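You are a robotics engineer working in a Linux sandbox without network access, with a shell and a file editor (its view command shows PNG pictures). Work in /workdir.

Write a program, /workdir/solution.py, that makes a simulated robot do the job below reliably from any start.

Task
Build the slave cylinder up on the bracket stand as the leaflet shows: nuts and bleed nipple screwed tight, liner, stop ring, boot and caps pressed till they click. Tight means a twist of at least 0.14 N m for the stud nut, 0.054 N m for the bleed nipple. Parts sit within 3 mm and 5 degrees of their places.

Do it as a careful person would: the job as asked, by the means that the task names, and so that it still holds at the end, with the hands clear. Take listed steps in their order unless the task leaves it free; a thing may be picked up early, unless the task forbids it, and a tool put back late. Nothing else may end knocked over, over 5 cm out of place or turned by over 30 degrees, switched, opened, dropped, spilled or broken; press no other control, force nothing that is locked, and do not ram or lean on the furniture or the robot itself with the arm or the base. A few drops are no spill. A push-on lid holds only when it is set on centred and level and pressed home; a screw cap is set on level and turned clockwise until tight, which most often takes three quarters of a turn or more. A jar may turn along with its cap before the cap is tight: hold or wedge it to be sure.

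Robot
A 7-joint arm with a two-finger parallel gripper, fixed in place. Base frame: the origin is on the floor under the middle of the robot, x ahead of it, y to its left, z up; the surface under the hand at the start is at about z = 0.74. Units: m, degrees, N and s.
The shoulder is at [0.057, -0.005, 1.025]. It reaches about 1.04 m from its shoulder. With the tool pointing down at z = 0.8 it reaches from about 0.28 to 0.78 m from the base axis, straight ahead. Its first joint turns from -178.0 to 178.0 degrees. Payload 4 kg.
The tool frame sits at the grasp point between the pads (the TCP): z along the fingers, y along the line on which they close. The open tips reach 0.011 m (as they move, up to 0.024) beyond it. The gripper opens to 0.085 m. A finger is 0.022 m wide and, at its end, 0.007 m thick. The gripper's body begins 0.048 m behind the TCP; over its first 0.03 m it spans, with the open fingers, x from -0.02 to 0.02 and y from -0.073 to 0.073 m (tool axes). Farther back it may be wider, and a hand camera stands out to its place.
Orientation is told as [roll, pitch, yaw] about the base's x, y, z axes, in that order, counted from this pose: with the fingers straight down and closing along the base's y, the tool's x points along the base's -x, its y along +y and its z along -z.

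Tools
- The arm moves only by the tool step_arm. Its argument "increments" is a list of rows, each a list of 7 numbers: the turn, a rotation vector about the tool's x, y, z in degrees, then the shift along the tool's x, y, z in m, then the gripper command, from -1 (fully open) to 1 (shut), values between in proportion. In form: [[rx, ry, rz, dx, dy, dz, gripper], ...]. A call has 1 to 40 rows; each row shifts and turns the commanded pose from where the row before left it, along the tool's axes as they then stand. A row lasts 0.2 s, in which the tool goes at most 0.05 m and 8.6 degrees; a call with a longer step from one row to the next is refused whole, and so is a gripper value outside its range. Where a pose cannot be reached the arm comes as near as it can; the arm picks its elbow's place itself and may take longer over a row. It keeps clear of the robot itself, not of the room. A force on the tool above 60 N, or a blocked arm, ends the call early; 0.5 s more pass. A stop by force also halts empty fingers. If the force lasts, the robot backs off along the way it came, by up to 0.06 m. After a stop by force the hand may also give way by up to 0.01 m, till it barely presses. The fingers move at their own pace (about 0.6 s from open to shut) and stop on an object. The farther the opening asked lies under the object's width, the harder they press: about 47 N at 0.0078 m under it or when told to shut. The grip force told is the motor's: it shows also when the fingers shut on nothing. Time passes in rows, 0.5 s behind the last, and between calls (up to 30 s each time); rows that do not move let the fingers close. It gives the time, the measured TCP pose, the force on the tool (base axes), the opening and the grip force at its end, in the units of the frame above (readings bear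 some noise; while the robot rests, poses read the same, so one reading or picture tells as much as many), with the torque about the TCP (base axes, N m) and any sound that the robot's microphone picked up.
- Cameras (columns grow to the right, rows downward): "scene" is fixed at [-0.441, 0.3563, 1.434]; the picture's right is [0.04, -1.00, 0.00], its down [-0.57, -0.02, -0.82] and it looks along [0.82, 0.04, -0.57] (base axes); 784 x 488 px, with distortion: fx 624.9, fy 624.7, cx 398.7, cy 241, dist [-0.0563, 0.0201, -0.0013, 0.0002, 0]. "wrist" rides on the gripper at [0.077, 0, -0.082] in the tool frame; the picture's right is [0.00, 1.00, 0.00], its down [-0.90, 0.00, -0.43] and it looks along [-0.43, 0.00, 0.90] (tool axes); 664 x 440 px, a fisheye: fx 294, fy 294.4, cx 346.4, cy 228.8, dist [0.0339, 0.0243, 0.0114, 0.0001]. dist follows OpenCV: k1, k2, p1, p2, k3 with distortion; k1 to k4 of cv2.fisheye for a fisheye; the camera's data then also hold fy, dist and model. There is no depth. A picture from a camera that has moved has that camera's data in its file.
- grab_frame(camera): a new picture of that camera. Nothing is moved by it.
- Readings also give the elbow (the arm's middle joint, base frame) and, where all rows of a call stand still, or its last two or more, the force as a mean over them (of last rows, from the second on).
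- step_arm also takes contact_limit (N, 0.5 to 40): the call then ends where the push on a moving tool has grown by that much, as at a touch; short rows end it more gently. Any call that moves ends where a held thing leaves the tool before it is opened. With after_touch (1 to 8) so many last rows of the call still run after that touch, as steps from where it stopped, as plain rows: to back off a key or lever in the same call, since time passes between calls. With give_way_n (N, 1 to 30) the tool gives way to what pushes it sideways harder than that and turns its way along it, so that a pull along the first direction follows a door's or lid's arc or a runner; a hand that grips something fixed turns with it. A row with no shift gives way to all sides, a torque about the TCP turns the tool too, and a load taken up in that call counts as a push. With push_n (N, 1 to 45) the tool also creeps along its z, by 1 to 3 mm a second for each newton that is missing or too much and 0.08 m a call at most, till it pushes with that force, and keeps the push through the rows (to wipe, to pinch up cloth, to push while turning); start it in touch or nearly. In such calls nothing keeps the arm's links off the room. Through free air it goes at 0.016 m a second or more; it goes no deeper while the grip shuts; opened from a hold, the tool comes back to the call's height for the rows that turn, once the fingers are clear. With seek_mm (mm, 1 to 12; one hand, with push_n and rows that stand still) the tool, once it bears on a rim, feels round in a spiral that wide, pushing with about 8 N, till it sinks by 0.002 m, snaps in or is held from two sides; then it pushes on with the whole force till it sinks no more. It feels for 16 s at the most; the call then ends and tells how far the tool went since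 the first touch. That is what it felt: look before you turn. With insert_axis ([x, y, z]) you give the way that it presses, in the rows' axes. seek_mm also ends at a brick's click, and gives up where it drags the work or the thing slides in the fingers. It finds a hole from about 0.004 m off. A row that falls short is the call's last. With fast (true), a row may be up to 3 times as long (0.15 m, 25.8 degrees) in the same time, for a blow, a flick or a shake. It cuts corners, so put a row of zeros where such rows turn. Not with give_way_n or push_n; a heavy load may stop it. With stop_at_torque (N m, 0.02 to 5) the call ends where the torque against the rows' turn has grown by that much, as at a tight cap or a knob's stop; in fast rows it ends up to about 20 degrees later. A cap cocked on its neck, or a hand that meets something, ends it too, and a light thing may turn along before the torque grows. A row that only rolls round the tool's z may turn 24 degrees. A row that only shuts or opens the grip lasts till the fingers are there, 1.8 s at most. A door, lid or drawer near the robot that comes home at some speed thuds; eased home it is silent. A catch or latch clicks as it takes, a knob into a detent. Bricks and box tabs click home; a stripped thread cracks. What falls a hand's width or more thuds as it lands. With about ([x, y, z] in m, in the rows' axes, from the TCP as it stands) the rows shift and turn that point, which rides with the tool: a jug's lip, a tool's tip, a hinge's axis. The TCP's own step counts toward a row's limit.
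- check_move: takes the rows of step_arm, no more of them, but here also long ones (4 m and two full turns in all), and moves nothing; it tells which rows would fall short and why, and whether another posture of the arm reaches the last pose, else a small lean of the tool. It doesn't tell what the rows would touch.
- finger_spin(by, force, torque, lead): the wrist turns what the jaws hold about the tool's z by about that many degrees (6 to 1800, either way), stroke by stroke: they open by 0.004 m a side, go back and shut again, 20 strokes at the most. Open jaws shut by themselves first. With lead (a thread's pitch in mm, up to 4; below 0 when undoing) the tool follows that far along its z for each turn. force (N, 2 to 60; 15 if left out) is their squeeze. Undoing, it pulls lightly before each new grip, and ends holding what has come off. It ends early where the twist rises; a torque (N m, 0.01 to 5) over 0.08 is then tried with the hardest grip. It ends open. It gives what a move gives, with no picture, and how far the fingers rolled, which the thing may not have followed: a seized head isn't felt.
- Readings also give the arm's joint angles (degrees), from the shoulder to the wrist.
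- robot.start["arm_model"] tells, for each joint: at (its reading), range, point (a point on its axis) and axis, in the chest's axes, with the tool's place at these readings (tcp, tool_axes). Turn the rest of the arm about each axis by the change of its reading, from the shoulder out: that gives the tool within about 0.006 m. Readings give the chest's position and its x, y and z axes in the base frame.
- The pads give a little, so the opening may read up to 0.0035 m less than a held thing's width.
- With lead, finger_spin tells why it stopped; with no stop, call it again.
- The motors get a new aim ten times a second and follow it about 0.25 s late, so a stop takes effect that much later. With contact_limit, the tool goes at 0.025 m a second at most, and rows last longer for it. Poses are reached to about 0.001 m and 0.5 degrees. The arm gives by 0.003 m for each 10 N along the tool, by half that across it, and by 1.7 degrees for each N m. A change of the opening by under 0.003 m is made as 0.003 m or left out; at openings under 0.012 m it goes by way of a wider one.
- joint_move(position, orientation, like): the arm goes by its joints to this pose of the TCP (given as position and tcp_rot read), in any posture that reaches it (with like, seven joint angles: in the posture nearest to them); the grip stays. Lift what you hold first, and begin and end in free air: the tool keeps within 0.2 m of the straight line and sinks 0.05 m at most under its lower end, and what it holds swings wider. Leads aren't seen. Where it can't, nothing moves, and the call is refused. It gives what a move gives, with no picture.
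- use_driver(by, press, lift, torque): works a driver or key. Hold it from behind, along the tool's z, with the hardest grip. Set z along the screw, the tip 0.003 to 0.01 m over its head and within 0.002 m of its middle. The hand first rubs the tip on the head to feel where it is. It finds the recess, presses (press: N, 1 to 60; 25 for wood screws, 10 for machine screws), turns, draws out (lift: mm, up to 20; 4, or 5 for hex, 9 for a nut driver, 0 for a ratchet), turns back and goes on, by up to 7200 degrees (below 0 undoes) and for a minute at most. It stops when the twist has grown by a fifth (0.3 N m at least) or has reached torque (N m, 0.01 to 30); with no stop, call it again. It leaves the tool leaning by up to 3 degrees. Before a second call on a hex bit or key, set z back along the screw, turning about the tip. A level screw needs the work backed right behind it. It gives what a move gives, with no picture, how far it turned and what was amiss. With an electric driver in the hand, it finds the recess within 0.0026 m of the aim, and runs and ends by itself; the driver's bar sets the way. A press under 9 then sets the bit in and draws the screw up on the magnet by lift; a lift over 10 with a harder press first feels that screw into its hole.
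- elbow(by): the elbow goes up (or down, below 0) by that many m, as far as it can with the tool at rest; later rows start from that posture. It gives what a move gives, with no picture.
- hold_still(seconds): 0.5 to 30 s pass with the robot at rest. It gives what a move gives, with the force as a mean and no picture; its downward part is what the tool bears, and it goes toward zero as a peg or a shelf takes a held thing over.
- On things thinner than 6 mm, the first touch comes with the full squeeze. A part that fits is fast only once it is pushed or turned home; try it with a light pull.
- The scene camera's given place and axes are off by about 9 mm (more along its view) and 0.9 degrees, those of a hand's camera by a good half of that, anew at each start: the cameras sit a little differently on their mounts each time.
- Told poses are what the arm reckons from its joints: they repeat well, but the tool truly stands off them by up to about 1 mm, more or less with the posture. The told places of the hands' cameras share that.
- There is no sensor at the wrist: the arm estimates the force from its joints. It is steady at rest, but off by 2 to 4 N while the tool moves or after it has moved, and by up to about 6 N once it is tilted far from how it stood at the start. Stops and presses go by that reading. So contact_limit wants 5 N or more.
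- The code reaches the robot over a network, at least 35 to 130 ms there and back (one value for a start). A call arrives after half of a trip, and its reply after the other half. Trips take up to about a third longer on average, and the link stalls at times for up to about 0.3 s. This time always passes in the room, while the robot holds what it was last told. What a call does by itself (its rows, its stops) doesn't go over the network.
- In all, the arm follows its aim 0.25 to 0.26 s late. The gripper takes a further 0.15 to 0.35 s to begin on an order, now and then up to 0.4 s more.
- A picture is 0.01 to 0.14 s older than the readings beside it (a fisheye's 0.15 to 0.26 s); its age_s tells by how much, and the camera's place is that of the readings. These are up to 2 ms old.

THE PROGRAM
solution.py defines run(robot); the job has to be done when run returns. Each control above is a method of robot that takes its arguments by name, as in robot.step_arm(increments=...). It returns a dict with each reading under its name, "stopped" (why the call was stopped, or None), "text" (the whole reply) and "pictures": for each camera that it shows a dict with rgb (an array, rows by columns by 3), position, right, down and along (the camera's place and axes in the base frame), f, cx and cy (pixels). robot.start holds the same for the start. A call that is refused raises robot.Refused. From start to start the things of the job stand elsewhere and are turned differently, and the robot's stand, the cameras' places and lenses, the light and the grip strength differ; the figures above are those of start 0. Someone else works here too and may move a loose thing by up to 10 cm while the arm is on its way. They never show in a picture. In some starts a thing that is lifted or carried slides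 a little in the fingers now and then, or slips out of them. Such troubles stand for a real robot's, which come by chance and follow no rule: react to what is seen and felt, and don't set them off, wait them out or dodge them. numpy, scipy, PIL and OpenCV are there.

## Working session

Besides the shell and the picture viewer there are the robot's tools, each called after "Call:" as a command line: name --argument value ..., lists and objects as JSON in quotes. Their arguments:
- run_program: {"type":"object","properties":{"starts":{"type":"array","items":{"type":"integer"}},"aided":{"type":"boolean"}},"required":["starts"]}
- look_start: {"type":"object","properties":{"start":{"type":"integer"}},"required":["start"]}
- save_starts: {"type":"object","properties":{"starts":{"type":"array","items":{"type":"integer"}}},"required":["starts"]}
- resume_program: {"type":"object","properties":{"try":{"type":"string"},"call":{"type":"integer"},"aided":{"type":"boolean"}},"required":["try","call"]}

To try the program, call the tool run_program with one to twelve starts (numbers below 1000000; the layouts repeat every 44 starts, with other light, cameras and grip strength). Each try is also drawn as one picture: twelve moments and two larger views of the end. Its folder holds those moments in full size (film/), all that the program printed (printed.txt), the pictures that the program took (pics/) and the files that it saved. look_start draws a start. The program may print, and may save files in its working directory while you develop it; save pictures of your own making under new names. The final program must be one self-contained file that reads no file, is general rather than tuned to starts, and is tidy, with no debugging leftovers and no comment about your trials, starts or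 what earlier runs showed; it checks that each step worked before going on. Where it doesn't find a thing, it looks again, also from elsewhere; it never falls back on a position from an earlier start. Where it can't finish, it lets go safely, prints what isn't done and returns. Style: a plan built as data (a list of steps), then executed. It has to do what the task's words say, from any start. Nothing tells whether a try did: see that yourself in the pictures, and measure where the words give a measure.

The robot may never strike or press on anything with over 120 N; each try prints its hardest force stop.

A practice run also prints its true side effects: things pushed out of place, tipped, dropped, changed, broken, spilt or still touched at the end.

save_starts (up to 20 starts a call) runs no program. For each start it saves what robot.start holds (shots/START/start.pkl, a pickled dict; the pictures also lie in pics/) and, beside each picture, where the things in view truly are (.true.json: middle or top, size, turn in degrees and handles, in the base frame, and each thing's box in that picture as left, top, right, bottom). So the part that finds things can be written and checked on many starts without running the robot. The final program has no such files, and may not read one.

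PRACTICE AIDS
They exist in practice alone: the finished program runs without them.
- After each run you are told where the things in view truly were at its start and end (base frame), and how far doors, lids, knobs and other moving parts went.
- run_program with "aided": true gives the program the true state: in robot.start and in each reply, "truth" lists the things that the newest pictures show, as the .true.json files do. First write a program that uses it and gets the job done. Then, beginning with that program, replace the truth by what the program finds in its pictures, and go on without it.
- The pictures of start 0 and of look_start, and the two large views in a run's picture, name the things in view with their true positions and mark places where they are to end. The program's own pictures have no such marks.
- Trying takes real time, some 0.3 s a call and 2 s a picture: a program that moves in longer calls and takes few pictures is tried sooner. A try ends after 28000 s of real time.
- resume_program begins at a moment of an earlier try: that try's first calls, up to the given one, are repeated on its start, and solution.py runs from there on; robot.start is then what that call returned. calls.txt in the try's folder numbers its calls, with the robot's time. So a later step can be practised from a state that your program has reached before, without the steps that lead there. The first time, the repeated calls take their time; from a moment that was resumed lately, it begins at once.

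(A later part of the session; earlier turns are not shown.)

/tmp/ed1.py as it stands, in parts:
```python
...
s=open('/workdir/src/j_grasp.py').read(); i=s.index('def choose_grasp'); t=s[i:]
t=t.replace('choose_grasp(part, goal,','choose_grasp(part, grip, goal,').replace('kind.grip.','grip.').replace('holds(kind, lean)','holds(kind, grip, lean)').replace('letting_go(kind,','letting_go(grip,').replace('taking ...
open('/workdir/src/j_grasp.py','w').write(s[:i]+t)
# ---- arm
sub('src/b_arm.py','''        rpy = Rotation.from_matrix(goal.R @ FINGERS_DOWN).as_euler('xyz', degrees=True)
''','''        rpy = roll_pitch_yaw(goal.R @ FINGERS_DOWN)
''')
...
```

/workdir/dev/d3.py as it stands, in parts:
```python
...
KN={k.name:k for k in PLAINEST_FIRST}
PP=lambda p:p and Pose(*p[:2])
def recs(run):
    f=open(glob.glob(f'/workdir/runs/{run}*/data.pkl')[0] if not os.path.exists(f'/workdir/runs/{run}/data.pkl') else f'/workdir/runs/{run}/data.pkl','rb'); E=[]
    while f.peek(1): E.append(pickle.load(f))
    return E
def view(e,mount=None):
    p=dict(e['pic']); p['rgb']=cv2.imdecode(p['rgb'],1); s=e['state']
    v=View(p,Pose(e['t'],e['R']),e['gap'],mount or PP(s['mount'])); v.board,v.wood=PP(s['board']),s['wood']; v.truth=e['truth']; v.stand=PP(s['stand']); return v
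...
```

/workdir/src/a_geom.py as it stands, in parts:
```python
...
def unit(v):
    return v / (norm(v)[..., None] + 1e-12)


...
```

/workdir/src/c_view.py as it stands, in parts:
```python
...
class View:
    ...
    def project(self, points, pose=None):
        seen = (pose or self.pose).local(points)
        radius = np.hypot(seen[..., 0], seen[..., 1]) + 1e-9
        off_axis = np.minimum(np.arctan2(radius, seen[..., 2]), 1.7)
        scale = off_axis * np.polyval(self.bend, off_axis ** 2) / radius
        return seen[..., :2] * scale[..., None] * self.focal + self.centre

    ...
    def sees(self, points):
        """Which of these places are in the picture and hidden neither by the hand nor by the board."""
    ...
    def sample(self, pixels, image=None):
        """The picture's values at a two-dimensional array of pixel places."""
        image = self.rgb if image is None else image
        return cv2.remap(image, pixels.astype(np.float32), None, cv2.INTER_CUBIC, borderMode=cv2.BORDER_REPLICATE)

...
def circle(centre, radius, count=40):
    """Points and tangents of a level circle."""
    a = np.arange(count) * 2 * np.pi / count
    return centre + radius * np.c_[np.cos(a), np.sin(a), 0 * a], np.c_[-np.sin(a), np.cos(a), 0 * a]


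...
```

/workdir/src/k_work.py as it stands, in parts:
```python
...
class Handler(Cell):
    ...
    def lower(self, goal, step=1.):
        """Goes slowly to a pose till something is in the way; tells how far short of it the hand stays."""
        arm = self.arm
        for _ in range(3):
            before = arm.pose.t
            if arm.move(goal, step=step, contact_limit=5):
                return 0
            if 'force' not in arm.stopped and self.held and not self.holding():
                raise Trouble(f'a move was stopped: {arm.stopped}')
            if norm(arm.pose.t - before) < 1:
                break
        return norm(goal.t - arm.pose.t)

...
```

View /workdir/pics/t.png

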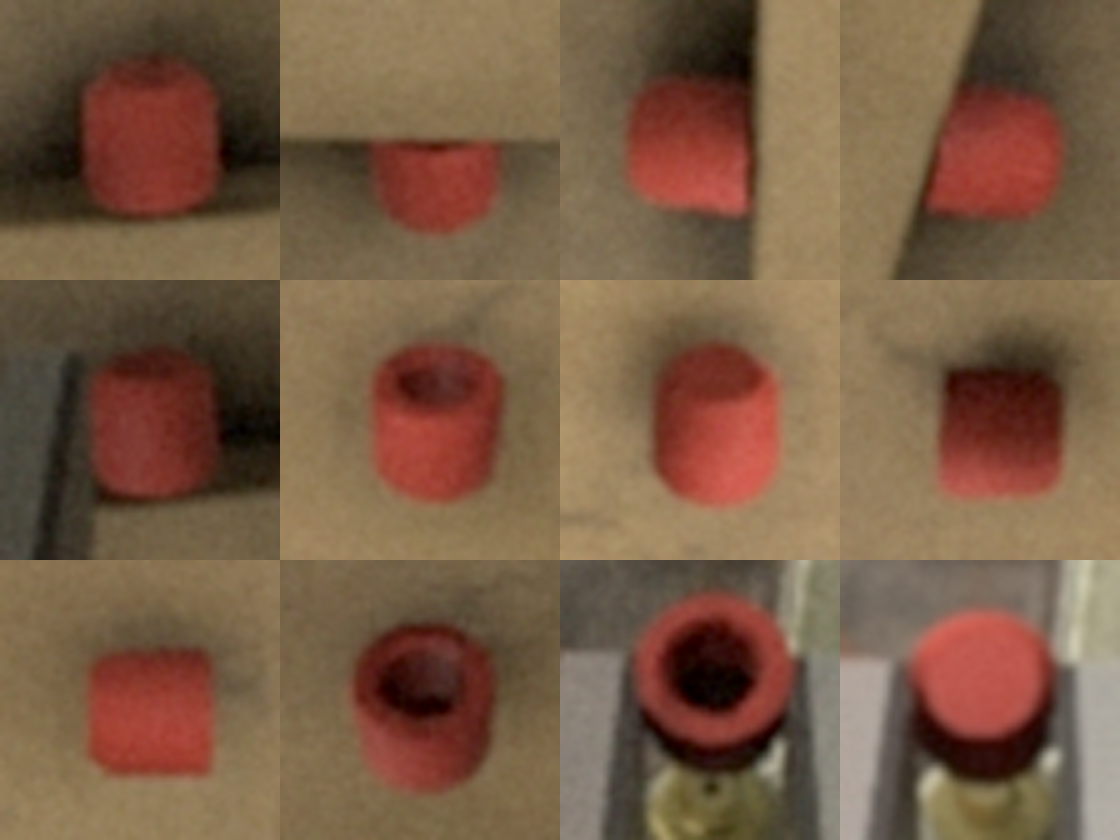

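```bash
cd /workdir/dev && cat t_i.py; cat ../src/e_shape.py; python - <<'EOF'
from d3 import *
E=recs('045_start7')
for k in (58,63,65): print([t for t in E[k]['truth'] if 'red' in t['name']], [ (PP(s).z, s[2]) for n,s,_ in E[k+1]['state']['parts'] if n=='red cap' and s])
EOF
```

```text
# benchmark of examine on recorded inspect sequences
from d3 import *
from multiprocessing import Pool
TRUE={'gasket':'flange gasket','liner':'steel liner','barrel':'cylinder barrel','washer':'thick washer','nut':'stud nut','spring':'return spring','cup seal':'cup seal','piston':'cylinder piston','stop ring':'brass stop ring','bleed nipple':'bleed nipple','red cap':'red dust cap','rod':'clutch rod','boot':'rubber boot','blue tip':'blue rod tip'}
def one(run):
    E=recs(run); out=[]; i=0; done=set()
    n=[i for i,e in enumerate(E) if e['state']['board']][0]; st=E[n]['state']
    V=[view(e,PP(st['mount'])) for e in E[n-7:n]]
    for v in V: v.board=None
    mount,board,_=calibrate(V,PP(st['mount']),PP(st['board']),PP(st['stand']))
    while i<len(E):
        e=E[i]
        if not e['name'].startswith('inspect'): i+=1; continue
        j=i+1
        while j<len(E) and j-i<4 and E[j]['name']==e['name']: j+=1
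        k=KN[e['name'][8:]]; c=cell(e); c.board=board; p=[q for q in c.parts if q.kind is k and not q.fitted][0]; V=[view(x,mount) for x in E[i:j]]
        for v in V: v.board=board
        key=(k.name,tuple((p.seen.pose.t/8).round()),j-i)
        T=[t for x in E[i:j] for t in x['truth'] if t['name']==TRUE[k.name]]; T=T and min(T,key=lambda t:norm(vec(*t['centre'])*1000-p.seen.pose.t))
        if key not in done:
            done.add(key); S=[examine(k,V[:m],p.seen.pose.t,6,c.supports()) for m in range(1,j-i+1)]
            there=bool(T) and norm(vec(*T['centre'])*1000-p.seen.pose.t)<12; s=S[-1]
            tl=angle(s.pose.z,Z); tt=T['tilt'] if there else -1
            if not k.ends: tl,tt=min(tl,180-tl),min(tt,180-tt)
            out.append(dict(run=run[4:],i=i,kind=k.name,there=there,q=[x.quality for x in S],lead=[x.lead for x in S],ok=abs(tl-tt)<20,tilt=(round(tl),tt),err=vec(*T['centre'])*1000-s.pose.t if there else Z*0,z=s.pose.z,plain=k.plain))
        i=j
    return out
if __name__=='__main__':
    runs=[f'044_start{s}' for s in (0,2,7,8,9,12,13,15,17,22,26,38)]
    with Pool(2) as P: R=sum(P.map(one,runs,1),[])
    pickle.dump(R,open(f'/tmp/ti_{sys.argv[1]}.pkl','wb'))
    for k in KN:
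        A=[r for r in R if r['kind']==k and r['there']]; F=[r for r in R if r['kind']==k and not r['there']]
        q=np.array([r['q'][-1] for r in A]); e=np.array([r['err'] for r in A])
        print('%-12s n%2d wrong %d plain %.2f q min %.2f p25 %.2f med %.2f lead %3.0f err z %.1f xy %.1f | false %s'%(k,len(A),sum(not r['ok'] for r in A),KN[k].plain,q.min(),np.percentile(q,25),np.median(q),np.median([r['lead'][-1] for r in A]),e[:,2].mean(),norm(e[:,:2]).mean(),' '.join('%.2f/%.2f'%(r['q'][0],r['q'][-1]) for r in F[:9])))
    for r in R:
        if r['there'] and (not r['ok'] or r['q'][-1]<r['plain']): print(r['run'],r['i'],r['kind'],r['tilt'],np.round(r['q'],2),np.round(r['lead']))
# ---------------------------------------------------------------- shapes of the parts

def polygon(corners, spacing=2.):
    corners = vec(*corners)
    return joined([line(a, b, max(1, round(norm(b - a) / spacing))) for a, b in zip(corners, np.roll(corners, -1, 0))])


def hexagon(width, foot, top):
    """The edges of a hexagonal prism with flats toward y."""
    corners = [heading(a) * width / math.sqrt(3) for a in range(0, 360, 60)]
    return joined([polygon(corners + Z * level) for level in (foot, top)]
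                  + [line(c + Z * foot, c + Z * top, round((top - foot) / 2)) for c in corners])


def flange(level):
    """The outline of the two-bolt flange with its holes."""
    rounds = [circle(Z * level, 25.3, 90)[0]] + [circle(vec(x, 0, level), 11.5, 30)[0] for x in STUDS]
    hull = cv2.convexHull(np.vstack(rounds)[:, :2].astype(np.float32))[:, 0]
    return joined([polygon([(x, y, level) for x, y in hull])] + [circle(vec(x, 0, level), 4.6, 14) for x in STUDS])


def helix(radius, heights):
    """A wire that rises by the given heights, a turn to each."""
    turns = np.arange(0, len(heights) - 1, 1 / 30)
    a = 2 * np.pi * turns
    points = np.c_[radius * np.cos(a), radius * np.sin(a), np.interp(turns, range(len(heights)), heights)]
    return points, unit(np.gradient(points, axis=0))


class Shape:
    """A body whose section (radius, height above its foot) is turned about z, with further edge lines.

    Its frame lies on the axis at half its height. Core is a stretch (radius, from, to) that hides
    what is behind it without showing edges; wire is the radius of the lines, where they are wires.
    """

    def __init__(self, height, section=(), lines=None, core=None, wire=0.):
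        self.height, self.wire = height, wire
        middle = vec(0, height / 2)
        self.lines = (lines[0] - Z * height / 2, lines[1]) if lines else (np.zeros((0, 3)),) * 2
        corners = vec(*section).reshape(-1, 2) - middle
        self.radius = max([*corners[:, 0], *norm(self.lines[0][:, :2])]) + wire
        solid = np.zeros((round(height * 4) + 9, round(self.radius * 4) + 9), np.uint8)
        for outline in [corners] * bool(section) + ([vec((0, core[1]), core[:2], core[::2], (0, core[2])) - middle] if core else []):
            cv2.fillPoly(solid, [(4 * (outline + middle + (0, 1))).round().astype(np.int32)], 1)
        self.solid = cv2.erode(solid, np.ones((3, 3))) > 0
        along = unit(np.roll(corners, -1, 0) - corners)
        normals = along[:, ::-1] * (1, -1)
        rims, sides = [np.zeros((0, 7))], [np.zeros((0, 4))]
        for k, (corner, following) in enumerate(zip(corners, np.roll(corners, -1, 0))):
            if corner[0] > 0:
                count = max(14, round(corner[0] * 3))
                rims.append([(*corner, a, *normals[k - 1], *normals[k]) for a in np.arange(count) * 2 * np.pi / count])
            count = round(abs(following[1] - corner[1]) / 1.8)
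            if normals[k, 0] > 0 and count:
                sides.append([(*point, *normals[k]) for point in line(corner, following, count)[0]])
        self.rims, self.sides = np.vstack(rims).T, np.vstack(sides).T
        r, h, a = self.rims[:3]
        self.hull = np.vstack([np.c_[r * np.cos(a), r * np.sin(a), h], self.lines[0] * (1 + wire / self.radius), -Z * height / 2])

    def outline(self, eye):
        """The points and tangents of the edges that show from eye."""
        distance, toward = norm(eye[:2]) + 1e-6, math.atan2(eye[1], eye[0])
        r, h, a, r1, h1, r2, h2 = self.rims
        out, up = distance * np.cos(a - toward) - r, eye[2] - h
        first, second = r1 * out + h1 * up > 0, r2 * out + h2 * up > 0
        shown = (first != second) | (first & (r1 * r2 + h1 * h2 < .75))
        r, h, a = r[shown], h[shown], a[shown]
        edges = [(np.c_[r * np.cos(a), r * np.sin(a), h], np.c_[-np.sin(a), np.cos(a), 0 * a])]
        r, h, out, up = self.sides
        cosine = (r - up * (eye[2] - h) / out) / distance
        r, h, out, up, cosine = (column[abs(cosine) < 1] for column in (r, h, out, up, cosine))
        for a in (toward + np.arccos(cosine), toward - np.arccos(cosine)):
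            edges.append((np.c_[r * np.cos(a), r * np.sin(a), h], np.c_[-up * np.cos(a), -up * np.sin(a), out]))
        points, tangents = self.lines
        aside = self.wire * unit(np.cross(tangents, eye - points))
        edges += [(points + aside, tangents), (points - aside, tangents)][:1 + bool(self.wire)]
        points, tangents = joined(edges)
        shown = ~self.hides(points, eye, np.geomspace(.8, 1.5 * self.radius + self.height / 2, 14))
        return points[shown], tangents[shown]

    def hides(self, points, eye, distances):
        """Which points have the body in their line of sight, at any of these distances from them."""
        way = points[:, None] + unit(eye - points)[:, None] * distances[:, None]
        rows = np.clip(4 * way[..., 2] + 2 * self.height + 4.5, 0, len(self.solid) - 1).astype(int)
        columns = np.minimum(4 * norm(way[..., :2]) + .5, self.solid.shape[1] - 1).astype(int)
        return self.solid[rows, columns].any(1)


[{'name': 'red dust cap', 'centre': [0.814, 0.179, 0.746], 'size': [0.013, 0.013, 0.012], 'yaw': 137.0, 'tilt': 88, 'foot_top_z': [0.738, 0.755]}] [(array([-0.73, -0.68,  0.  ]), 'lying')]
[{'name': 'red dust cap', 'centre': [0.446, 0.163, 0.758], 'size': [0.013, 0.013, 0.012], 'yaw': 30.0, 'tilt': 88, 'foot_top_z': [0.75, 0.767]}] [(array([-0.47,  0.88, -0.  ]), 'lying')]
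[{'name': 'red dust cap', 'centre': [0.496, 0.304, 0.887], 'size': [0.013, 0.013, 0.012], 'yaw': 7.0, 'tilt': 178, 'foot_top_z': [0.88, 0.893]}] [(array([0., 0., 1.]), 'standing')]
```

```bash
cd /workdir/dev && cat > t_ends.py <<'EOF'
from d3 import *
from multiprocessing import Pool
M={'red cap':(-1,4.1,6.2),'blue tip':(-1,4.1,7.4),'cup seal':(-1,9.8,12.1),'piston':(1,6.9,12.4)}
def meas(v,pose,end,r,R,h):
    if unit(v.pose.t-pose.t)@pose.z*end<.3: return None
    rings=[pose(circle(Z*end*h/2,q,16)[0]) for q in (.25*r,.5*r,.7*r,(r+R)/2)]
    P=np.array(rings)
    if v.sees(P).mean()<.95: return None
    L=np.log(v.sample(v.project(P)).clip(0,None).sum(2)+20)
    return np.median(L[3])-L[:3].mean(),L[:3].std(),np.median(L[3])-np.percentile(L[:3],20),unit(v.pose.t-pose.t)@pose.z*end
def one(run):
    E=recs(os.path.basename(run)); out=[]
    for i,e in enumerate(E[:-1]):
        n=e['name']; k=n.split(' ',1)[-1]
        if k not in M or not n.startswith('inspect'): continue
        j=i
        while j<len(E)-1 and E[j]['name']==n: j+=1
        if not E[j]['name'].startswith('take'): continue
        s=[s for m,s,_ in E[j]['state']['parts'] if m==k][0]; pose=PP(s); v=view(e); o,r,R=M[k]
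        for end in (1,-1):
            m=meas(v,pose,end,r,R,KN[k].shape.height)
            if m: out.append((k,end==o,os.path.basename(run),i,s[2],*m))
    return out
with Pool(2) as P: R=sum(P.map(one,sorted(glob.glob('/workdir/runs/04[45]_*'))),[])
for k in M:
    for o in (True,False):
        A=[r for r in R if r[0]==k and r[1]==o]; print(k,'open' if o else 'closed',len(A))
        print('   ',' '.join('%s%.2f/%.2f/%.2f'%(r[4][:2],*r[5:8]) for r in sorted(A,key=lambda r:r[7]*(1 if o else -1))[:12]))
EOF
python t_ends.py
```

```text
red cap open 8
    le-0.24/0.10/-0.18 le-0.02/0.06/0.03 ly0.15/0.04/0.18 ly0.13/0.07/0.20 ly0.81/0.22/1.00 ly1.04/0.18/1.21 st1.16/0.48/1.61 st1.55/0.31/1.76
red cap closed 24
    ly0.27/0.18/0.43 le0.09/0.25/0.35 le0.09/0.22/0.31 ly0.23/0.09/0.29 ly0.19/0.06/0.23 le0.02/0.18/0.20 st0.10/0.02/0.12 st0.04/0.01/0.05 le0.01/0.05/0.04 st-0.02/0.02/-0.01 st-0.04/0.01/-0.03 st-0.05/0.01/-0.04
blue tip open 8
    ly0.43/0.19/0.56 ly0.56/0.46/1.13 ly0.98/0.21/1.15 ly1.13/0.18/1.24 le1.42/0.22/1.53 le1.52/0.14/1.63 le1.68/0.14/1.78 le1.69/0.11/1.79
blue tip closed 14
    ly0.14/0.10/0.23 ly0.13/0.11/0.22 ly0.08/0.09/0.16 ly0.10/0.05/0.16 st0.00/0.09/0.07 st-0.03/0.10/0.06 st0.00/0.07/0.06 st-0.04/0.09/0.04 st-0.05/0.09/0.03 st-0.05/0.09/0.03 st-0.04/0.08/0.03 st-0.12/0.08/-0.05
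cup seal open 11
    st-0.10/0.06/-0.06 le0.01/0.03/0.04 st0.04/0.09/0.06 st0.09/0.05/0.11 st0.10/0.09/0.12 ly0.09/0.20/0.19 ly0.16/0.14/0.26 ly0.22/0.08/0.28 ly0.20/0.10/0.29 ly0.19/0.24/0.30 st0.20/0.13/0.33
cup seal closed 38
    ly0.46/0.11/0.54 ly0.12/0.06/0.16 ly0.10/0.06/0.14 ly0.07/0.05/0.11 ly0.07/0.05/0.10 st0.03/0.04/0.07 st0.03/0.05/0.06 st-0.03/0.08/0.04 st0.00/0.03/0.03 st0.00/0.02/0.02 st0.01/0.02/0.02 st-0.02/0.07/0.02
piston open 29
    ly-0.13/0.12/-0.08 ly-0.04/0.27/-0.00 st0.63/0.50/0.97 st0.55/0.57/0.99 st0.62/0.60/1.01 st0.59/0.50/1.02 st0.66/0.47/1.06 st0.76/0.46/1.11 st0.82/0.63/1.27 st0.74/0.61/1.34 st0.71/0.69/1.42 st0.88/0.66/1.43
piston closed 2
    ly-0.02/0.07/0.04 ly-0.01/0.06/0.04
```

```bash
cd /workdir && grep -H "TROUBLE" runs/04[345]_*/log.txt | grep -v -E "not to be|no clear way|on its thread|get tight|does not go in" | sed -E 's/runs\/0//; s/\/log.txt: */ /; s/ +/ /g; s/a move was stopped: //; s/; the commanded pose is now the measured one//; s/TROUBLE //; s/ F \[.*//' | cut -c1-150; cat src/f_room.py | sed -n 1,75p
```

```text
44_start0 447 1306 set_in red cap the held thing left the tool | tip [128.8 -58.8 149.6] tilt 61 gap 8.8 sq 0
44_start0 881 2292 take red cap something is in the way of the red cap | tip [132.5 -82.9 8.2] tilt 7 gap 24.0 sq 0
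44_start0 1058 2697 fit red cap the red cap could not be fitted | tip [399.4 22.8 140. ] tilt 0 gap 85.2 sq 0
44_start12 411 1158 take rod the rod is no longer where it was | tip [352. 48.2 107.4] tilt 10 gap 19.5 sq 0
44_start13 301 854 lay_anew cup seal a pose is out of reach | tip [ 73.3 -385.1 24.6] tilt 35 gap 21.2 sq 6
44_start13 494 1313 fit cup seal the cup seal could not be fitted | tip [ 524.2 -254.1 35.1] tilt 12 gap 84.8 sq 0
44_start15 100 157 press liner the liner does not click | tip [-25.3 -3.7 88.2] tilt 0 gap 64.7 sq 0
44_start15 151 225 press liner the liner does not click | tip [-25.5 -3.4 88.8] tilt 0 gap 65.5 sq 0
44_start15 203 301 press liner the liner does not click | tip [-23.7 -3.7 88.1] tilt 0 gap 65.5 sq 0
44_start15 300 491 take washer the washer is no longer where it was | tip [-276.6 -58.1 20.7] tilt 0 gap 31.7 sq 0
44_start15 531 1180 set_in bleed nipple the bleed nipple has slid in the fingers | tip [ 82.5 -34.1 125.6] tilt 80 gap 12.5 sq 31
44_start15 589 1318 set_in bleed nipple the bleed nipple has slid in the fingers | tip [ 82.7 -34.5 125.9] tilt 80 gap 12.5 sq 28
44_start15 715 1681 set_in rod the rod has slid in the fingers | tip [ 90.6 -4.5 177.2] tilt 20 gap 8.1 sq 42
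44_start15 790 1850 take blue tip something is in the way of the blue tip | tip [467.7 67.6 4.5] tilt 55 gap 27.6 sq 0
44_start15 807 1895 take blue tip something is in the way of the blue tip | tip [465.5 68.1 5.7] tilt 56 gap 27.3 sq 0
44_start15 852 2018 lay_anew blue tip the blue tip cannot be gripped where it is | tip [163.2 -54.4 39.3] tilt 24 gap 85.3 sq 0
44_start15 923 2241 take blue tip the blue tip is no longer where it was | tip [-96. 51. 43.5] tilt 20 gap 23.7 sq 0
44_start2 334 893 set_in bleed nipple the bleed nipple has slid in the fingers | tip [ 88.6 -33.9 126.3] tilt 80 gap 12.5 sq 27
44_start2 546 1827 fit bleed nipple the bleed nipple could not be fitted | tip [ 86.6 -37.7 89.9] tilt 0 gap 18.7 sq 0
44_start22 86 172 press liner the liner does not click | tip [-25.1 -3.6 88.6] tilt 0 gap 63.9 sq 0
44_start22 178 355 set_in washer the washer has slid in the fingers | tip [ 47.2 -3.3 108.7] tilt 0 gap 17.0 sq 36
44_start22 353 950 sink piston the piston sticks in the bore | tip [ 86.7 -4.7 132.8] tilt 0 gap 0.0 sq 40
44_start22 375 994 sink piston the piston sticks in the bore | tip [ 86. -3.4 133.4] tilt 0 gap 0.0 sq 40
44_start22 397 1041 sink piston the piston sticks in the bore | tip [ 86. -4.3 133.8] tilt 0 gap 0.0 sq 35
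44_start22 420 1090 sink piston the piston sticks in the bore | tip [ 86.4 -4. 132.8] tilt 0 gap 0.0 sq 40
44_start22 442 1138 sink piston the piston sticks in the bore | tip [ 85.7 -3.8 133.5] tilt 0 gap 0.0 sq 40
44_start22 465 1187 sink piston the piston sticks in the bore | tip [ 86.4 -4.8 132.1] tilt 0 gap 0.0 sq 36
44_start22 486 1234 sink piston the piston sticks in the bore | tip [ 86.2 -3.9 133.7] tilt 0 gap 0.0 sq 40
44_start22 509 1283 sink piston the piston sticks in the bore | tip [ 85.6 -3.3 133.8] tilt 0 gap 0.0 sq 40
44_start22 509 1283 fit piston the piston could not be fitted | tip [ 85.6 -3.3 133.8] tilt 0 gap 0.0 sq 40
44_start38 53 118 set_in liner the held thing left the tool | tip [-25.2 -2.6 128.4] tilt 0 gap 66.3 sq 0
44_start38 88 167 press liner the liner does not click | tip [-26.3 -2.6 89.2] tilt 0 gap 65.1 sq 1
44_start38 139 240 press liner the liner does not click | tip [-25.5 -3.4 86.5] tilt 1 gap 63.3 sq 0
44_start38 395 799 fit liner the liner could not be fitted | tip [399.7 18.1 139.5] tilt 0 gap 85.2 sq 0
44_start7 541 1511 lay_anew red cap the red cap cannot be gripped where it is | tip [393.2 96.4 28.4] tilt 12 gap 85.1 sq 0
44_start7 642 1763 lay_anew red cap the red cap cannot be gripped where it is | tip [397.7 94.2 27.7] tilt 12 gap 85.1 sq 0
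44_start7 659 1818 lay_anew red cap the red cap cannot be gripped where it is | tip [393.2 96. 28.1] tilt 12 gap 85.1 sq 0
44_start7 715 1938 press red cap the red cap does not click | tip [ 86. -36.7 129.6] tilt 0 gap 0.0 sq 35
44_start7 752 1994 press red cap the red cap does not click | tip [ 86.1 -36.9 129.6] tilt 0 gap 0.0 sq 32
44_start7 799 2123 lay_anew red cap the red cap cannot be gripped where it is | tip [-67.3 -58.9 89.7] tilt 24 gap 85.1 sq 0
44_start7 799 2123 fit red cap the red cap could not be fitted | tip [-67.3 -58.9 89.7] tilt 24 gap 85.1 sq 0
44_start8 334 896 lay_anew bleed nipple the bleed nipple cannot be gripped where it is | tip [ 444.8 -109. 28.5] tilt 12 gap 85.1 sq 0
44_start8 344 946 lay_anew bleed nipple the bleed nipple cannot be gripped where it is | tip [ 444.4 -108.5 28.3] tilt 12 gap 85.1 sq 0
44_start8 354 995 lay_anew bleed nipple the bleed nipple cannot be gripped where it is | tip [ 444.4 -108.9 28.3] tilt 12 gap 85.1 sq 0
44_start8 364 1044 lay_anew bleed nipple the bleed nipple cannot be gripped where it is | tip [ 445.2 -108.7 28.7] tilt 12 gap 85.1 sq 0
44_start8 374 1089 lay_anew bleed nipple the bleed nipple cannot be gripped where it is | tip [ 439.8 -111. 28.5] tilt 12 gap 85.1 sq 0
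44_start8 384 1136 lay_anew bleed nipple the bleed nipple cannot be gripped where it is | tip [ 445. -109.1 28.1] tilt 12 gap 85.1 sq 0
44_start8 394 1181 lay_anew bleed nipple the bleed nipple cannot be gripped where it is | tip [ 439.5 -112.3 28.7] tilt 12 gap 85.1 sq 0
44_start8 404 1227 lay_anew bleed nipple the bleed nipple cannot be gripped where it is | tip [ 444.8 -109.1 28.5] tilt 12 gap 85.1 sq 0
44_start8 404 1227 fit bleed nipple the bleed nipple could not be fitted | tip [ 444.8 -109.1 28.5] tilt 12 gap 85.1 sq 0
44_start9 249 712 take cup seal stopped in row 2: the held thing left the tool | tip [349.6 -60. 2.5] tilt 0 gap 21.6 sq 11
44_start9 259 727 take cup seal stopped in row 2: the held thing left the tool | tip [349.7 -61.2 2.8] tilt 0 gap 20.9 sq 9
44_start9 418 1098 take rod the rod is no longer where it was | tip [345.4 51.7 93.2] tilt 20 gap 20.4 sq 0
44_start9 433 1118 set_in rod the rod has slid in the fingers | tip [ 84.1 0.7 177.3] tilt 20 gap 7.9 sq 57
45_start0 335 923 fit nut the nut could not be fitted | tip [46.9 -2.9 86.3] tilt 0 gap 10.0 sq 0
45_start11 339 921 take bleed nipple the bleed nipple is not gripped | tip [277.6 -79.7 13.7] tilt 20 gap 0.0 sq 43
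45_start13 236 653 take spring the spring is not gripped | tip [297.4 59.6 10.7] tilt 0 gap 20.3 sq 0
45_start13 342 1054 set_in cup seal the cup seal has slid in the fingers | tip [ 85.1 -3.6 126.1] tilt 0 gap 21.2 sq 5
45_start14 53 112 take liner stopped in row 3: the held thing left the tool | tip [-184.4 29.9 30.7] tilt 0 gap 68.4 sq 0
45_start14 314 827 set_in cup seal the held thing left the tool | tip [158.1 -35.8 124.6] tilt 0 gap 18.1 sq 0
45_start14 343 904 take cup seal something is in the way of the cup seal | tip [174.7 -44.3 9.4] tilt 0 gap 36.3 sq 0
45_start14 353 921 take cup seal stopped in row 2: the held thing left the tool | tip [173.9 -46.1 4.5] tilt 0 gap 21.5 sq 12
45_start14 362 936 take cup seal something is in the way of the cup seal | tip [174.6 -44.8 9.3] tilt 0 gap 35.5 sq 0
45_start15 434 1165 take boot something is in the way of the boot | tip [359.6 -0.7 17.9] tilt 10 gap 56.4 sq 0
45_start2 136 276 take washer the washer is no longer where it was | tip [-259.7 -67.2 20.9] tilt 0 gap 30.7 sq 0
45_start2 431 1156 take boot stopped in row 5: the held thing left the tool | tip [307.2 69.5 54.2] tilt 10 gap 37.7 sq 0
45_start2 571 1412 press blue tip the blue tip does not click | tip [ 85.6 -3.5 177.3] tilt 0 gap 0.0 sq 34
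45_start2 1371 3406 fit blue tip the blue tip could not be fitted | tip [401.7 20.7 141.2] tilt 0 gap 85.2 sq 0
45_start22 33 77 set_in gasket the held thing left the tool | tip [ 74.7 3.7 125.1] tilt 10 gap 48.4 sq 0
45_start22 276 845 fit barrel the barrel could not be fitted | tip [ 90.5 2.1 150.8] tilt 0 gap 37.2 sq 43
45_start31 1499 3543 fit bleed nipple the bleed nipple could not be fitted | tip [ 301. -128.5 209.9] tilt 0 gap 85.1 sq 0
45_start38 89 180 set_in barrel stopped in row 3: the held thing left the tool | tip [-185.7 -80.5 197.2] tilt 0 gap 27.9 sq 0
45_start5 327 849 take bleed nipple the bleed nipple is not gripped | tip [252.2 -50.7 10.1] tilt 20 gap 0.0 sq 54
45_start5 342 888 take bleed nipple the bleed nipple is not gripped | tip [253.5 -56.3 10.1] tilt 20 gap 0.0 sq 54
45_start7 141 268 level liner the liner lies askew | tip [-25.3 -3.2 103.6] tilt 0 gap 65.4 sq 0
45_start7 422 1017 take bleed nipple the bleed nipple is no longer where it was | tip [ 264.6 -168. 37.4] tilt 40 gap 24.7 sq 0
45_start7 551 1446 press red cap the red cap does not click | tip [ 85. -37.9 129. ] tilt 0 gap 0.0 sq 37
45_start7 1143 2818 fit red cap the red cap could not be fitted | tip [391.3 7.6 139.2] tilt 0 gap 85.1 sq 0
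45_start8 359 963 take bleed nipple the bleed nipple is not gripped | tip [ -89.3 -172.8 13.6] tilt 20 gap 0.0 sq 45
# ---------------------------------------------------------------- room for the hand

def prism(frame, x, y, top, radius=0., half_x=0., half_y=0., slope=0.):
    """An upright obstacle with a rounded box for its plan; with slope, its top rises from the table along y."""
    return (*frame((x, y, top)), *unit(frame.x[:2]), radius, half_x, half_y, slope)


def slab(frame, x0, x1, y0, y1, top):
    return prism(frame, (x0 + x1) / 2, (y0 + y1) / 2, top, 0, (x1 - x0) / 2, (y1 - y0) / 2)


def distances(points, prisms):
    """How far each point lies beside and above each prism."""
    x, y, top, cos, sin, radius, half_x, half_y, slope = np.asarray(prisms, np.float32).T[:, :, None]
    px, py, pz = np.asarray(points, np.float32).reshape(-1, 3).T
    along, across = (px - x) * cos + (py - y) * sin, (py - y) * cos - (px - x) * sin
    a, b = abs(along) - half_x, abs(across) - half_y
    beside = np.hypot(np.maximum(a, 0), np.maximum(b, 0)) + np.minimum(np.maximum(a, b), 0) - radius
    above = pz - top
    if slope.any():
        on_slope = (pz - BOARD_LEVEL + BOARD_THICKNESS - slope * (across + half_y)) / np.hypot(1, slope)
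        above = np.where(slope > 0, np.maximum(above, on_slope), above)
    return beside, above


@functools.lru_cache(60)
def hand_balls(gap):
    """Points on the hand's faces, and the margin that each needs for the spaces between them."""
    points, margins = [], []
    for number, block in enumerate(hand_blocks(gap)):
        spacing, margin = (3.5, 0) if number in (0, 1, 4, 5) else (7, 1) if number < 9 else (14, 6)
        cube = block.reshape(2, 2, 2, 3)
        counts = [math.ceil(norm(np.diff(cube, axis=k)).max() / spacing) + 1 for k in range(3)]
        shares = np.stack(np.meshgrid(*(np.linspace(0, 1, n) for n in counts)), -1).reshape(-1, 3)
        shares = shares[((shares == 0) | (shares == 1)).any(1)]
        points.append(np.einsum('na,nb,nc,abcd->nd', *(np.c_[1 - s, s] for s in shares.T), cube))
        margins.append(np.full(len(shares), margin))
    return np.vstack(points), np.concatenate(margins)


def nearness(tool, gap, prisms, load, reach):
    """For the hand's points and the prisms within reach of them: how far each point is beside and above each prism.

    load is what the hand holds, as points in the tool frame.
    """
    points, margins = hand_balls(round(gap))
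    if load is not None:
        points, margins = np.vstack([points, load]), np.r_[margins, np.ones(len(load))]
    points, prisms = tool(points), np.asarray(prisms)
    for low, high in ((-np.inf, 20), (20, 125), (125, np.inf)):
        near = points[:, 2] - margins < BOARD_LEVEL + high + reach
        if near.any():
            middle = points[near].mean(0)
            around = distances(middle, prisms)[0][:, 0] < norm(points[near] - middle).max() + margins.max() + reach
            group = prisms[around & (prisms[:, 2] > BOARD_LEVEL + low) & (prisms[:, 2] <= BOARD_LEVEL + high)]
            if len(group):
                yield np.array(distances(points[near], group)) - margins[near]


def clearance(tool, gap, prisms, load=None, enough=25.):
    """The least distance of the hand from the prisms."""
    return min([enough] + [pair.max(0).min() for pair in nearness(tool, gap, prisms, load, enough)])


def lift_needed(tool, gap, prisms, load=None, margin=.9):
    """How far the hand has to go up to clear the prisms by this margin."""
    return max([0] + [((margin - above) * (beside < margin)).max() for beside, above in nearness(tool, gap, prisms, load, margin)])


def between(start, end, share):
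    spin = Rotation.from_matrix(end.R @ start.R.T).as_rotvec(degrees=True)
    return start.nudged(share * np.r_[end.t - start.t, spin])


def raised(pose, height):
```

```bash
cd /workdir && dev/G 045_start11 "inspect bleed" 22 0 150; echo; dev/G 045_start5 "inspect bleed" 22 0 150; echo; dev/G 045_start13 "inspect spring" 36 0 150
```

```text
332 inspect bleed nipple True lying [277.1 -81. 7.1] tilt 90 q 0.28 lead 28 err [-0.7 0.3 -0.6] 90 p53
332 grasp_for bleed nipple None p53
332 grasp_for bleed nipple skew0 cost 10.1 tilt 20->70 open 18 drop 0.2 p53
338 lower short 0.0 tip [279.8 -82.8 7.8] tilt 20 gap 18.0 sq 0 F [-0.7 -0.4 1.3] p54
339 TROUBLE take bleed nipple the bleed nipple is not gripped | tip [277.6 -79.7 13.7] tilt 20 gap 0.0 sq 43 F [-2.5 2.5 9.7] p54 ['[276.4 -81.3 6.5] 
346 inspect bleed nipple True lying [279.2 -80.1 6.9] tilt 90 q 0.28 lead 14 err [-0.8 0.1 -0.4] 90 p56
346 grasp_for bleed nipple None p56
346 grasp_for bleed nipple skew0 cost 8.4 tilt 20->70 open 21 drop 0.7 p56
352 lower short 0.0 tip [281.5 -81.3 6.] tilt 20 gap 21.2 sq 0 F [-0.7 -0.8 1.] p57
356 ! refused joint_move it found no way there; nothing moved
357 ! refused joint_move it found no way there; nothing moved
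358 ! refused joint_move it found no way there; nothing moved
358 ! refused joint_move it found no way there; nothing moved
361 ! refused joint_move it found no way there; nothing moved
362 ! refused joint_move it found no way there; nothing moved
363 ! refused joint_move it found no way there; nothing moved
362 TROUBLE lay_anew bleed nipple there is no clear way | tip [-53.6 -141. 161.2] tilt 58 gap 13.6 sq 43 F [3.1 1.7 1.] p57 
364 ! refused joint_move it found no way there; nothing moved
367 lower short 0.0 tip [360.2 -170. 11.9] tilt 70 gap 13.6 sq 43 F [3.5 0.5 3.] p57
373 inspect bleed nipple True standing [361.2 -171. 14.3] tilt 0 q 0.39 lead 23 err [-0.4 0.4 0.2] 0 p58
373 grasp_for bleed nipple skew0 cost 0.3 tilt 0->0 open 25 drop 3.3 p58
378 lower short 0.0 tip [360.1 -170.9 7.2] tilt 0 gap 24.8 sq 0 F [-0.5 0. 0.] p59
384 tb bleed nipple True m 0.55 seat [0.3 -0.4 0.] INHAND [0.7 -0.8 -0.8] tilt 0/0 p60

321 inspect bleed nipple True lying [253.1 -56. 6.8] tilt 90 q 0.38 lead 32 err [1. 1. -1.1] 90 p48
321 grasp_for bleed nipple skew0 cost 7.9 tilt 20->70 open 25 drop 3.6 p48
326 lower short 0.0 tip [251.4 -51.5 6.] tilt 20 gap 25.1 sq 0 F [-0.6 -1.9 -0.5] p49
327 TROUBLE take bleed nipple the bleed nipple is not gripped | tip [252.2 -50.7 10.1] tilt 20 gap 0.0 sq 54 F [-0.1 -1.2 5.2] p49 ['[253. -54.6 5.7] 
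335 inspect bleed nipple True lying [253.2 -61.4 6.7] tilt 90 q 0.34 lead 31 err [0.7 -0.1 -1.] 90 p51
335 grasp_for bleed nipple skew0 cost 7.9 tilt 20->70 open 25 drop 3.6 p51
341 lower short 0.0 tip [253.4 -58.3 5.1] tilt 20 gap 24.8 sq 0 F [-0.9 -1.8 -0.5] p52
342 TROUBLE take bleed nipple the bleed nipple is not gripped | tip [253.5 -56.3 10.1] tilt 20 gap 0.0 sq 54 F [0.6 -0.6 6.2] p52 ['[253.7 -61. 5.7] 9
350 inspect bleed nipple True lying [255.5 -67.6 6.7] tilt 90 q 0.38 lead 35 err [0.5 0.9 -0.9] 90 p54
350 grasp_for bleed nipple skew0 cost 8.3 tilt 10->80 open 25 drop 4.0 p54
355 lower short 0.0 tip [255.6 -65.3 3.8] tilt 10 gap 25.1 sq 0 F [0.2 -0.2 -1.4] p55
359 ! refused joint_move it found no way there; nothing moved
360 ! refused joint_move it found no way there; nothing moved
363 follow_roll INHAND [1.2 -0.3 -0.] tilt 2/0 p56
363 tb bleed nipple True m 0.53 seat [0.1 -0.6 0.] INHAND [1.2 -0.3 -0.] tilt 2/0 p56
365 lower short 0.0 tip [84.9 -35.2 98.5] tilt 80 gap 12.1 sq 39 F [1. 1.6 -0.5] p56
367 set_in bleed nipple tip [84.8 -35.6 120.5] tilt 80 gap 18.9 sq 0 F [2. 1.9 0.4] p56
371 lower short 0.0 tip [85.4 -37.5 93.2] tilt 0 gap 18.9 sq 0 F [1.1 -1.6 -1.] p56
379 ! finger_spin the twist at the wrist rose to the torque asked for None
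380 screw bleed nipple tip [85.2 -36.3 115.4] tilt 0 gap 20.1 sq 0 F [0. -0.2 -1.6] p56
387 inspect red cap True lying [469.5 -76.5 -4.7] tilt 90 q 0.78 lead 20 err [0.4 0.1 -1.1] 90 p58
387 grasp_for red cap skew0 cost 7.0 tilt 10->80 open 24 drop 6.2 p58
392 lower short 0.0 tip [470.5 -76.3 -8.4] tilt 10 gap 24.5 sq 0 F [-0.3 -1.9 -0.9] p59

230 inspect spring True standing [297.8 58.9 17.] tilt 0 q 0.64 lead 74 err [1.3 -1.9 0.] 0 p33
230 grasp_for spring skew0 cost 1.2 tilt 0->0 open 36 drop 65.8 p33
235 lower short 0.0 tip [297.5 59.6 12.] tilt 0 gap 36.4 sq 0 F [0.6 0.4 -0.6] p34
236 TROUBLE take spring the spring is not gripped | tip [297.4 59.6 10.7] tilt 0 gap 20.3 sq 0 F [0.5 0.4 -0.3] p34 ['[299.7 60.2 17.] 0 151.0']
244 inspect spring False standing [297.8 58.9 17.] tilt 0 q 0.64 lead 74 err [-46.7 79.1 0.] 0 p36
254 find spring None standing [217.6 12.1 18.] tilt 0 q 0.33 lead 196 err [-0.1 -1.3 -1.] 0 p39
257 inspect spring True standing [219. 11.6 17.] tilt 0 q 0.48 lead 55 err [0.3 0.2 0.] 0 p40
257 grasp_for spring skew0 cost 1.2 tilt 0->0 open 36 drop 65.8 p40
263 lower short 0.0 tip [219.2 11.7 11.6] tilt 0 gap 35.6 sq 0 F [1.2 -0.3 -1.8] p41
269 tb spring True m 0.49 seat [-0.3 -0. 0.] INHAND [-0.5 -0.1 -0.4] tilt 0/0 p42
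271 lower short 0.0 tip [85.2 -3.1 100.6] tilt 0 gap 23.2 sq 18 F [1. -1.1 0.4] p42
273 set_in spring tip [85.2 -3.2 132.3] tilt 0 gap 29.2 sq 0 F [1.5 0.3 -0.5] p42
276 lower short 0.0 tip [85.1 -2.8 95.6] tilt 0 gap 0.0 sq 35 F [1.8 -0.1 0.3] p42
277 push False short -0.0 F [1.4 0.1 -0.5] p42
280 inspect cup seal True standing [456.2 45.2 -7.3] tilt 180 q 0.66 lead 37 err [0.4 -0.7 0.2] 180 p43
280 grasp_for cup seal None p43
280 grasp_for cup seal None p43
280 grasp_for cup seal skew0 cost 8.9 tilt 40->50 open 32 drop 4.4 p43
282 TROUBLE take cup seal there is no clear way | tip [-0.1 0.4 289.6] tilt 0 gap 85.1 sq 0 F [0.8 0. 0.2] p43 ['[456.9 45.6 -7.1] 180 100.0']
287 inspect cup seal True standing [456.1 46.2 -7.3] tilt 180 q 0.36 lead 15 err [-0.6 -0.8 0.2] 180 p44
287 grasp_for cup seal None p44
287 grasp_for cup seal None p44
287 grasp_for cup seal skew0 cost 8.9 tilt 40->50 open 32 drop 4.4 p44
290 TROUBLE take cup seal there is no clear way | tip [0.6 0.3 288.4] tilt 0 gap 85.1 sq 0 F [0.3 -0.9 -0.2] p44 ['[456.9 45.6 -7.1] 180 100.0']
295 inspect cup seal True standing [456.2 45.8 -7.3] tilt 180 q 0.35 lead 14 err [-0.2 -0.7 0.2] 180 p45
295 grasp_for cup seal None p45
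295 grasp_for cup seal None p45
295 grasp_for cup seal skew0 cost 8.9 tilt 40->50 open 32 drop 4.4 p45
298 TROUBLE take cup seal there is no clear way | tip [0.3 0. 289.1] tilt 0 gap 85.1 sq 0 F [1. 0.2 -0.8] p45 ['[456.9 45.6 -7.1] 180 100.0']
303 inspect cup seal True standing [456.3 46.2 -7.3] tilt 180 q 0.40 lead 16 err [-0.6 -0.6 0.2] 180 p46
303 grasp_for cup seal None p46
303 grasp_for cup seal None p46
303 grasp_for cup seal skew0 cost 8.9 tilt 40->50 open 32 drop 4.4 p46
306 TROUBLE take cup seal there is no clear way | tip [-0.1 -0.1 289.6] tilt 0 gap 85.1 sq 0 F [0.3 0.9 -1.] p46 ['[456.9 45.6 -7.1] 180 100.0']
311 inspect cup seal True standing [456.3 46.2 -7.3] tilt 180 q 0.37 lead 19 err [-0.5 -0.6 0.2] 180 p47
311 grasp_for cup seal None p47
311 grasp_for cup seal None p47
```

```bash
cd /workdir && cat src/j_grasp.py
```

```text
# ---------------------------------------------------------------- choosing a grasp

HOVER = 16.


@dataclass
class Goal:
    """Where a part is to go: poses that will do, the least and most height above them at which it may be let go,
    how far the fingers may lean then, and what each pose costs later on."""
    poses: list
    drop: tuple
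    slant: float = 95.
    costs: list = ()


@dataclass
class Grasp:
    """A way to take a part to a goal: the tool's pose in the part's frame, and the part's pose where it is let go."""
    cost: float
    grip: Grip
    hold: Pose
    opening: float
    release: Pose


def spun(degrees):
    return Pose(R=turn(Z * degrees))


def tilt(pose):
    """How far the fingers point away from straight down."""
    return angle(pose.z, -Z)


@functools.cache
def holds(kind, grip, lean):
    """The tool poses in a part's frame, leaning so far about its y, with enough of it between the pads: (cost, pose)."""
    tip, length, found = tip_reach(grip.width), grip.zone[1] - grip.zone[0], []
    zone = Z * (np.linspace(*grip.zone, 31)[:, None] - kind.shape.height / 2)
    R = turn(Y * lean) @ FINGERS_DOWN
    depths = np.arange(2.5 - length / 2, length / 2 + 4.6, max(.7, length / 10))
    for aside, depth in itertools.product((0, -3, 3, -6, 6, -8, 8), depths):
        hold = Pose(zone.mean(0) - R @ (aside, 0, tip - depth), R)
        x, _, z = hold.local(zone).T
        share = np.clip(np.minimum(11 - abs(x), tip - z) / 3.5, 0, 1).mean()
        if share > .24 and abs(aside) <= grip.play:
            found.append((3 * (1 - share) + abs(aside) / 8 + abs(depth) / 40, Pose(R=turn(X * lean * grip.skew / 90)) * hold))
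    return found


def strain(tool, rise):
    """What it costs the arm to stand at this pose and that much above it; None where it cannot."""
    postures = [posture(tool), posture(tool + Z * rise)]
    if all(q is not None for q in postures):
        return max((np.maximum(0, vec(45 - q[3], q[3] - 125, abs(q[4]) - 130, q[5] - 100, abs(q[6]) - 120)) / (10, 10, 40, 10, 60)).sum()
                   for q in postures)


def taking(part, grip, tool, fixed, loose):
    """What it costs to bring the hand round a part at this pose, and the opening for that; None where it cannot be done."""
    grazing = tool + Z * 1.4 * (part.kind.shape.height < 3)
    if clearance(grazing, grip.width, fixed, enough=1) < .9:
        return None
    for spare in (12, 8, 5):
        opening = min(WIDE, grip.width + spare)
        room = clearance(tool, opening, loose, enough=7)
        if room > 1.5 + spare / 4 and clearance(grazing, opening, fixed + part.prisms(), enough=1) > .9:
            return (7 - room) / 4 + (12 - spare) / 6, opening


def reachable(goal, hold):
    """The poses of a goal that the arm can bring a part to with this hold, cheapest first: (cost, pose)."""
    found = []
    for place, later in itertools.zip_longest(goal.poses, goal.costs, fillvalue=0):
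        tool = place * hold
        cost = strain(tool, goal.drop[1] + HOVER + 20) if tilt(tool) < goal.slant else None
        if cost is not None:
            found.append((cost + later + (tilt(tool) / 35) ** 2 + 2 * max(0, -tool.x[2]), place))
    return sorted(found, key=lambda pair: pair[0])


def letting_go(grip, hold, places, drop, prisms):
    """The least cost of letting a part go over one of the places, (cost, pose), and its pose then; or None."""
    (least, most), best, failures = drop, None, 0
    for cost, pose in places:
        if failures > 7 + len(places) // 3 or (best and cost > best[0] - .3):
            break
        tool = pose * hold + Z * least
        lift = lift_needed(tool, min(WIDE, grip.width + 6), prisms)
        if lift <= most - least:
            lift = max(lift, lift_needed(tool, grip.width, prisms))
        cost += lift / (most - least + 1)
        if lift <= most - least and (best is None or cost < best[0]):
            best = cost, pose + Z * (least + lift)
        else:
            failures += 1
    return best


def choose_grasp(part, grip, goal, fixed, loose):
    """The best grasp that takes a part from where it rests to the goal, or None."""
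    kind, pose, options = part.kind, part.seen.pose, []
    floor = pose(kind.shape.hull)[:, 2].min() - 7
    tips = vec(*[(x, y * grip.width / 2, tip_reach(grip.width)) for x in (-11, 11) for y in (-1, 1)])

    @functools.cache
    def places(lean, keyed):
        return reachable(goal, spun(keyed) * holds(kind, grip, lean)[0][1])

    @functools.cache
    def release(lean, keyed, hold):
        return letting_go(grip, spun(keyed) * hold, places(lean, keyed), goal.drop, fixed + loose)

    for lean, spin in itertools.product((-90, 90) if grip.skew else range(-170, 181, 10), grip.spins):
        turned, keyed = pose * spun(spin), spin * kind.keyed
        tool = turned * holds(kind, grip, lean)[0][1]
        allowed = tilt(tool) < 53 and sum(angle(tool.z, barred) < 12 for barred in part.barred) < 2
        cost = strain(tool, HOVER + kind.shape.height) if allowed and places(lean, keyed) else None
        if cost is not None:
            cost += (tilt(tool) / 30) ** 2 + 2 * abs(tool.y[2]) + places(lean, keyed)[0][0]
            options += [(cost + more, lean, spin, hold) for more, hold in holds(kind, grip, lean) if turned(hold(tips))[:, 2].min() > floor]
    best, patience = None, 150
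    for cost, lean, spin, hold in sorted(options, key=lambda option: option[0]):
        if best and (cost > best.cost - .3 or patience < 0):
            break
        keyed = spin * kind.keyed
        if release(lean, keyed, hold):
            effort, place = release(lean, keyed, hold)
            cost += effort - places(lean, keyed)[0][0]
            if best is None or cost < best.cost - .3:
                patience -= best is not None
                take = taking(part, grip, pose * spun(spin) * hold, fixed, loose)
                if take and (best is None or cost + take[0] < best.cost):
                    best = Grasp(cost + take[0], grip, spun(spin) * hold, take[1], place * spun(keyed - spin))
    return best


def choose_shove(part, prisms, far=30.):
    """The best way to push a part along the ground with the back of a finger: (tool pose, shift), or None."""
    hull, middle = part.seen.pose(part.kind.shape.hull), part.seen.pose.t
    floor, options = hull[:, 2].min(), []
    walls = [p for p in prisms if p[2] > floor + 3]
    for way in map(heading, range(0, 360, 15)):
        room = [np.maximum(*distances(hull + way * k, walls)).min() for k in np.linspace(0, far, 6)]
        if min(room) > min(room[0], 2) - 2:
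            behind = vec(*middle[:2], floor) + way * (((hull - middle) @ way).min() - 14)
            cost = way @ unit(middle * (1, 1, 0)) * np.clip(norm(middle[:2]) / 200 - 2.7, -1, 1) - min(room[-1], 25) / 10
            for R, aside in itertools.product(LOOKS[abs(LOOKS[:, :, 1] @ way) > .95], (0, -6, 6, -11, 11)):
                tool = Pose(behind - R @ (aside, 0, tip_reach(0)), R)
                options.append((cost + tilt(tool) / 24 + abs(aside) / 10, tool, way))
    for _, tool, way in sorted(options, key=lambda option: option[0]):
        track = [tool + way * k for k in np.linspace(0, far + 7, 4)]
        if all(strain(pose, 40) is not None for pose in track[::3]):
            lifts = list(itertools.takewhile(lambda lift: lift < middle[2] - floor + 1,
                                             (lift_needed(pose, 0, prisms, margin=1.2) for pose in track)))
            if len(lifts) == len(track):
                return tool + Z * max(lifts), way * far
    return None
```

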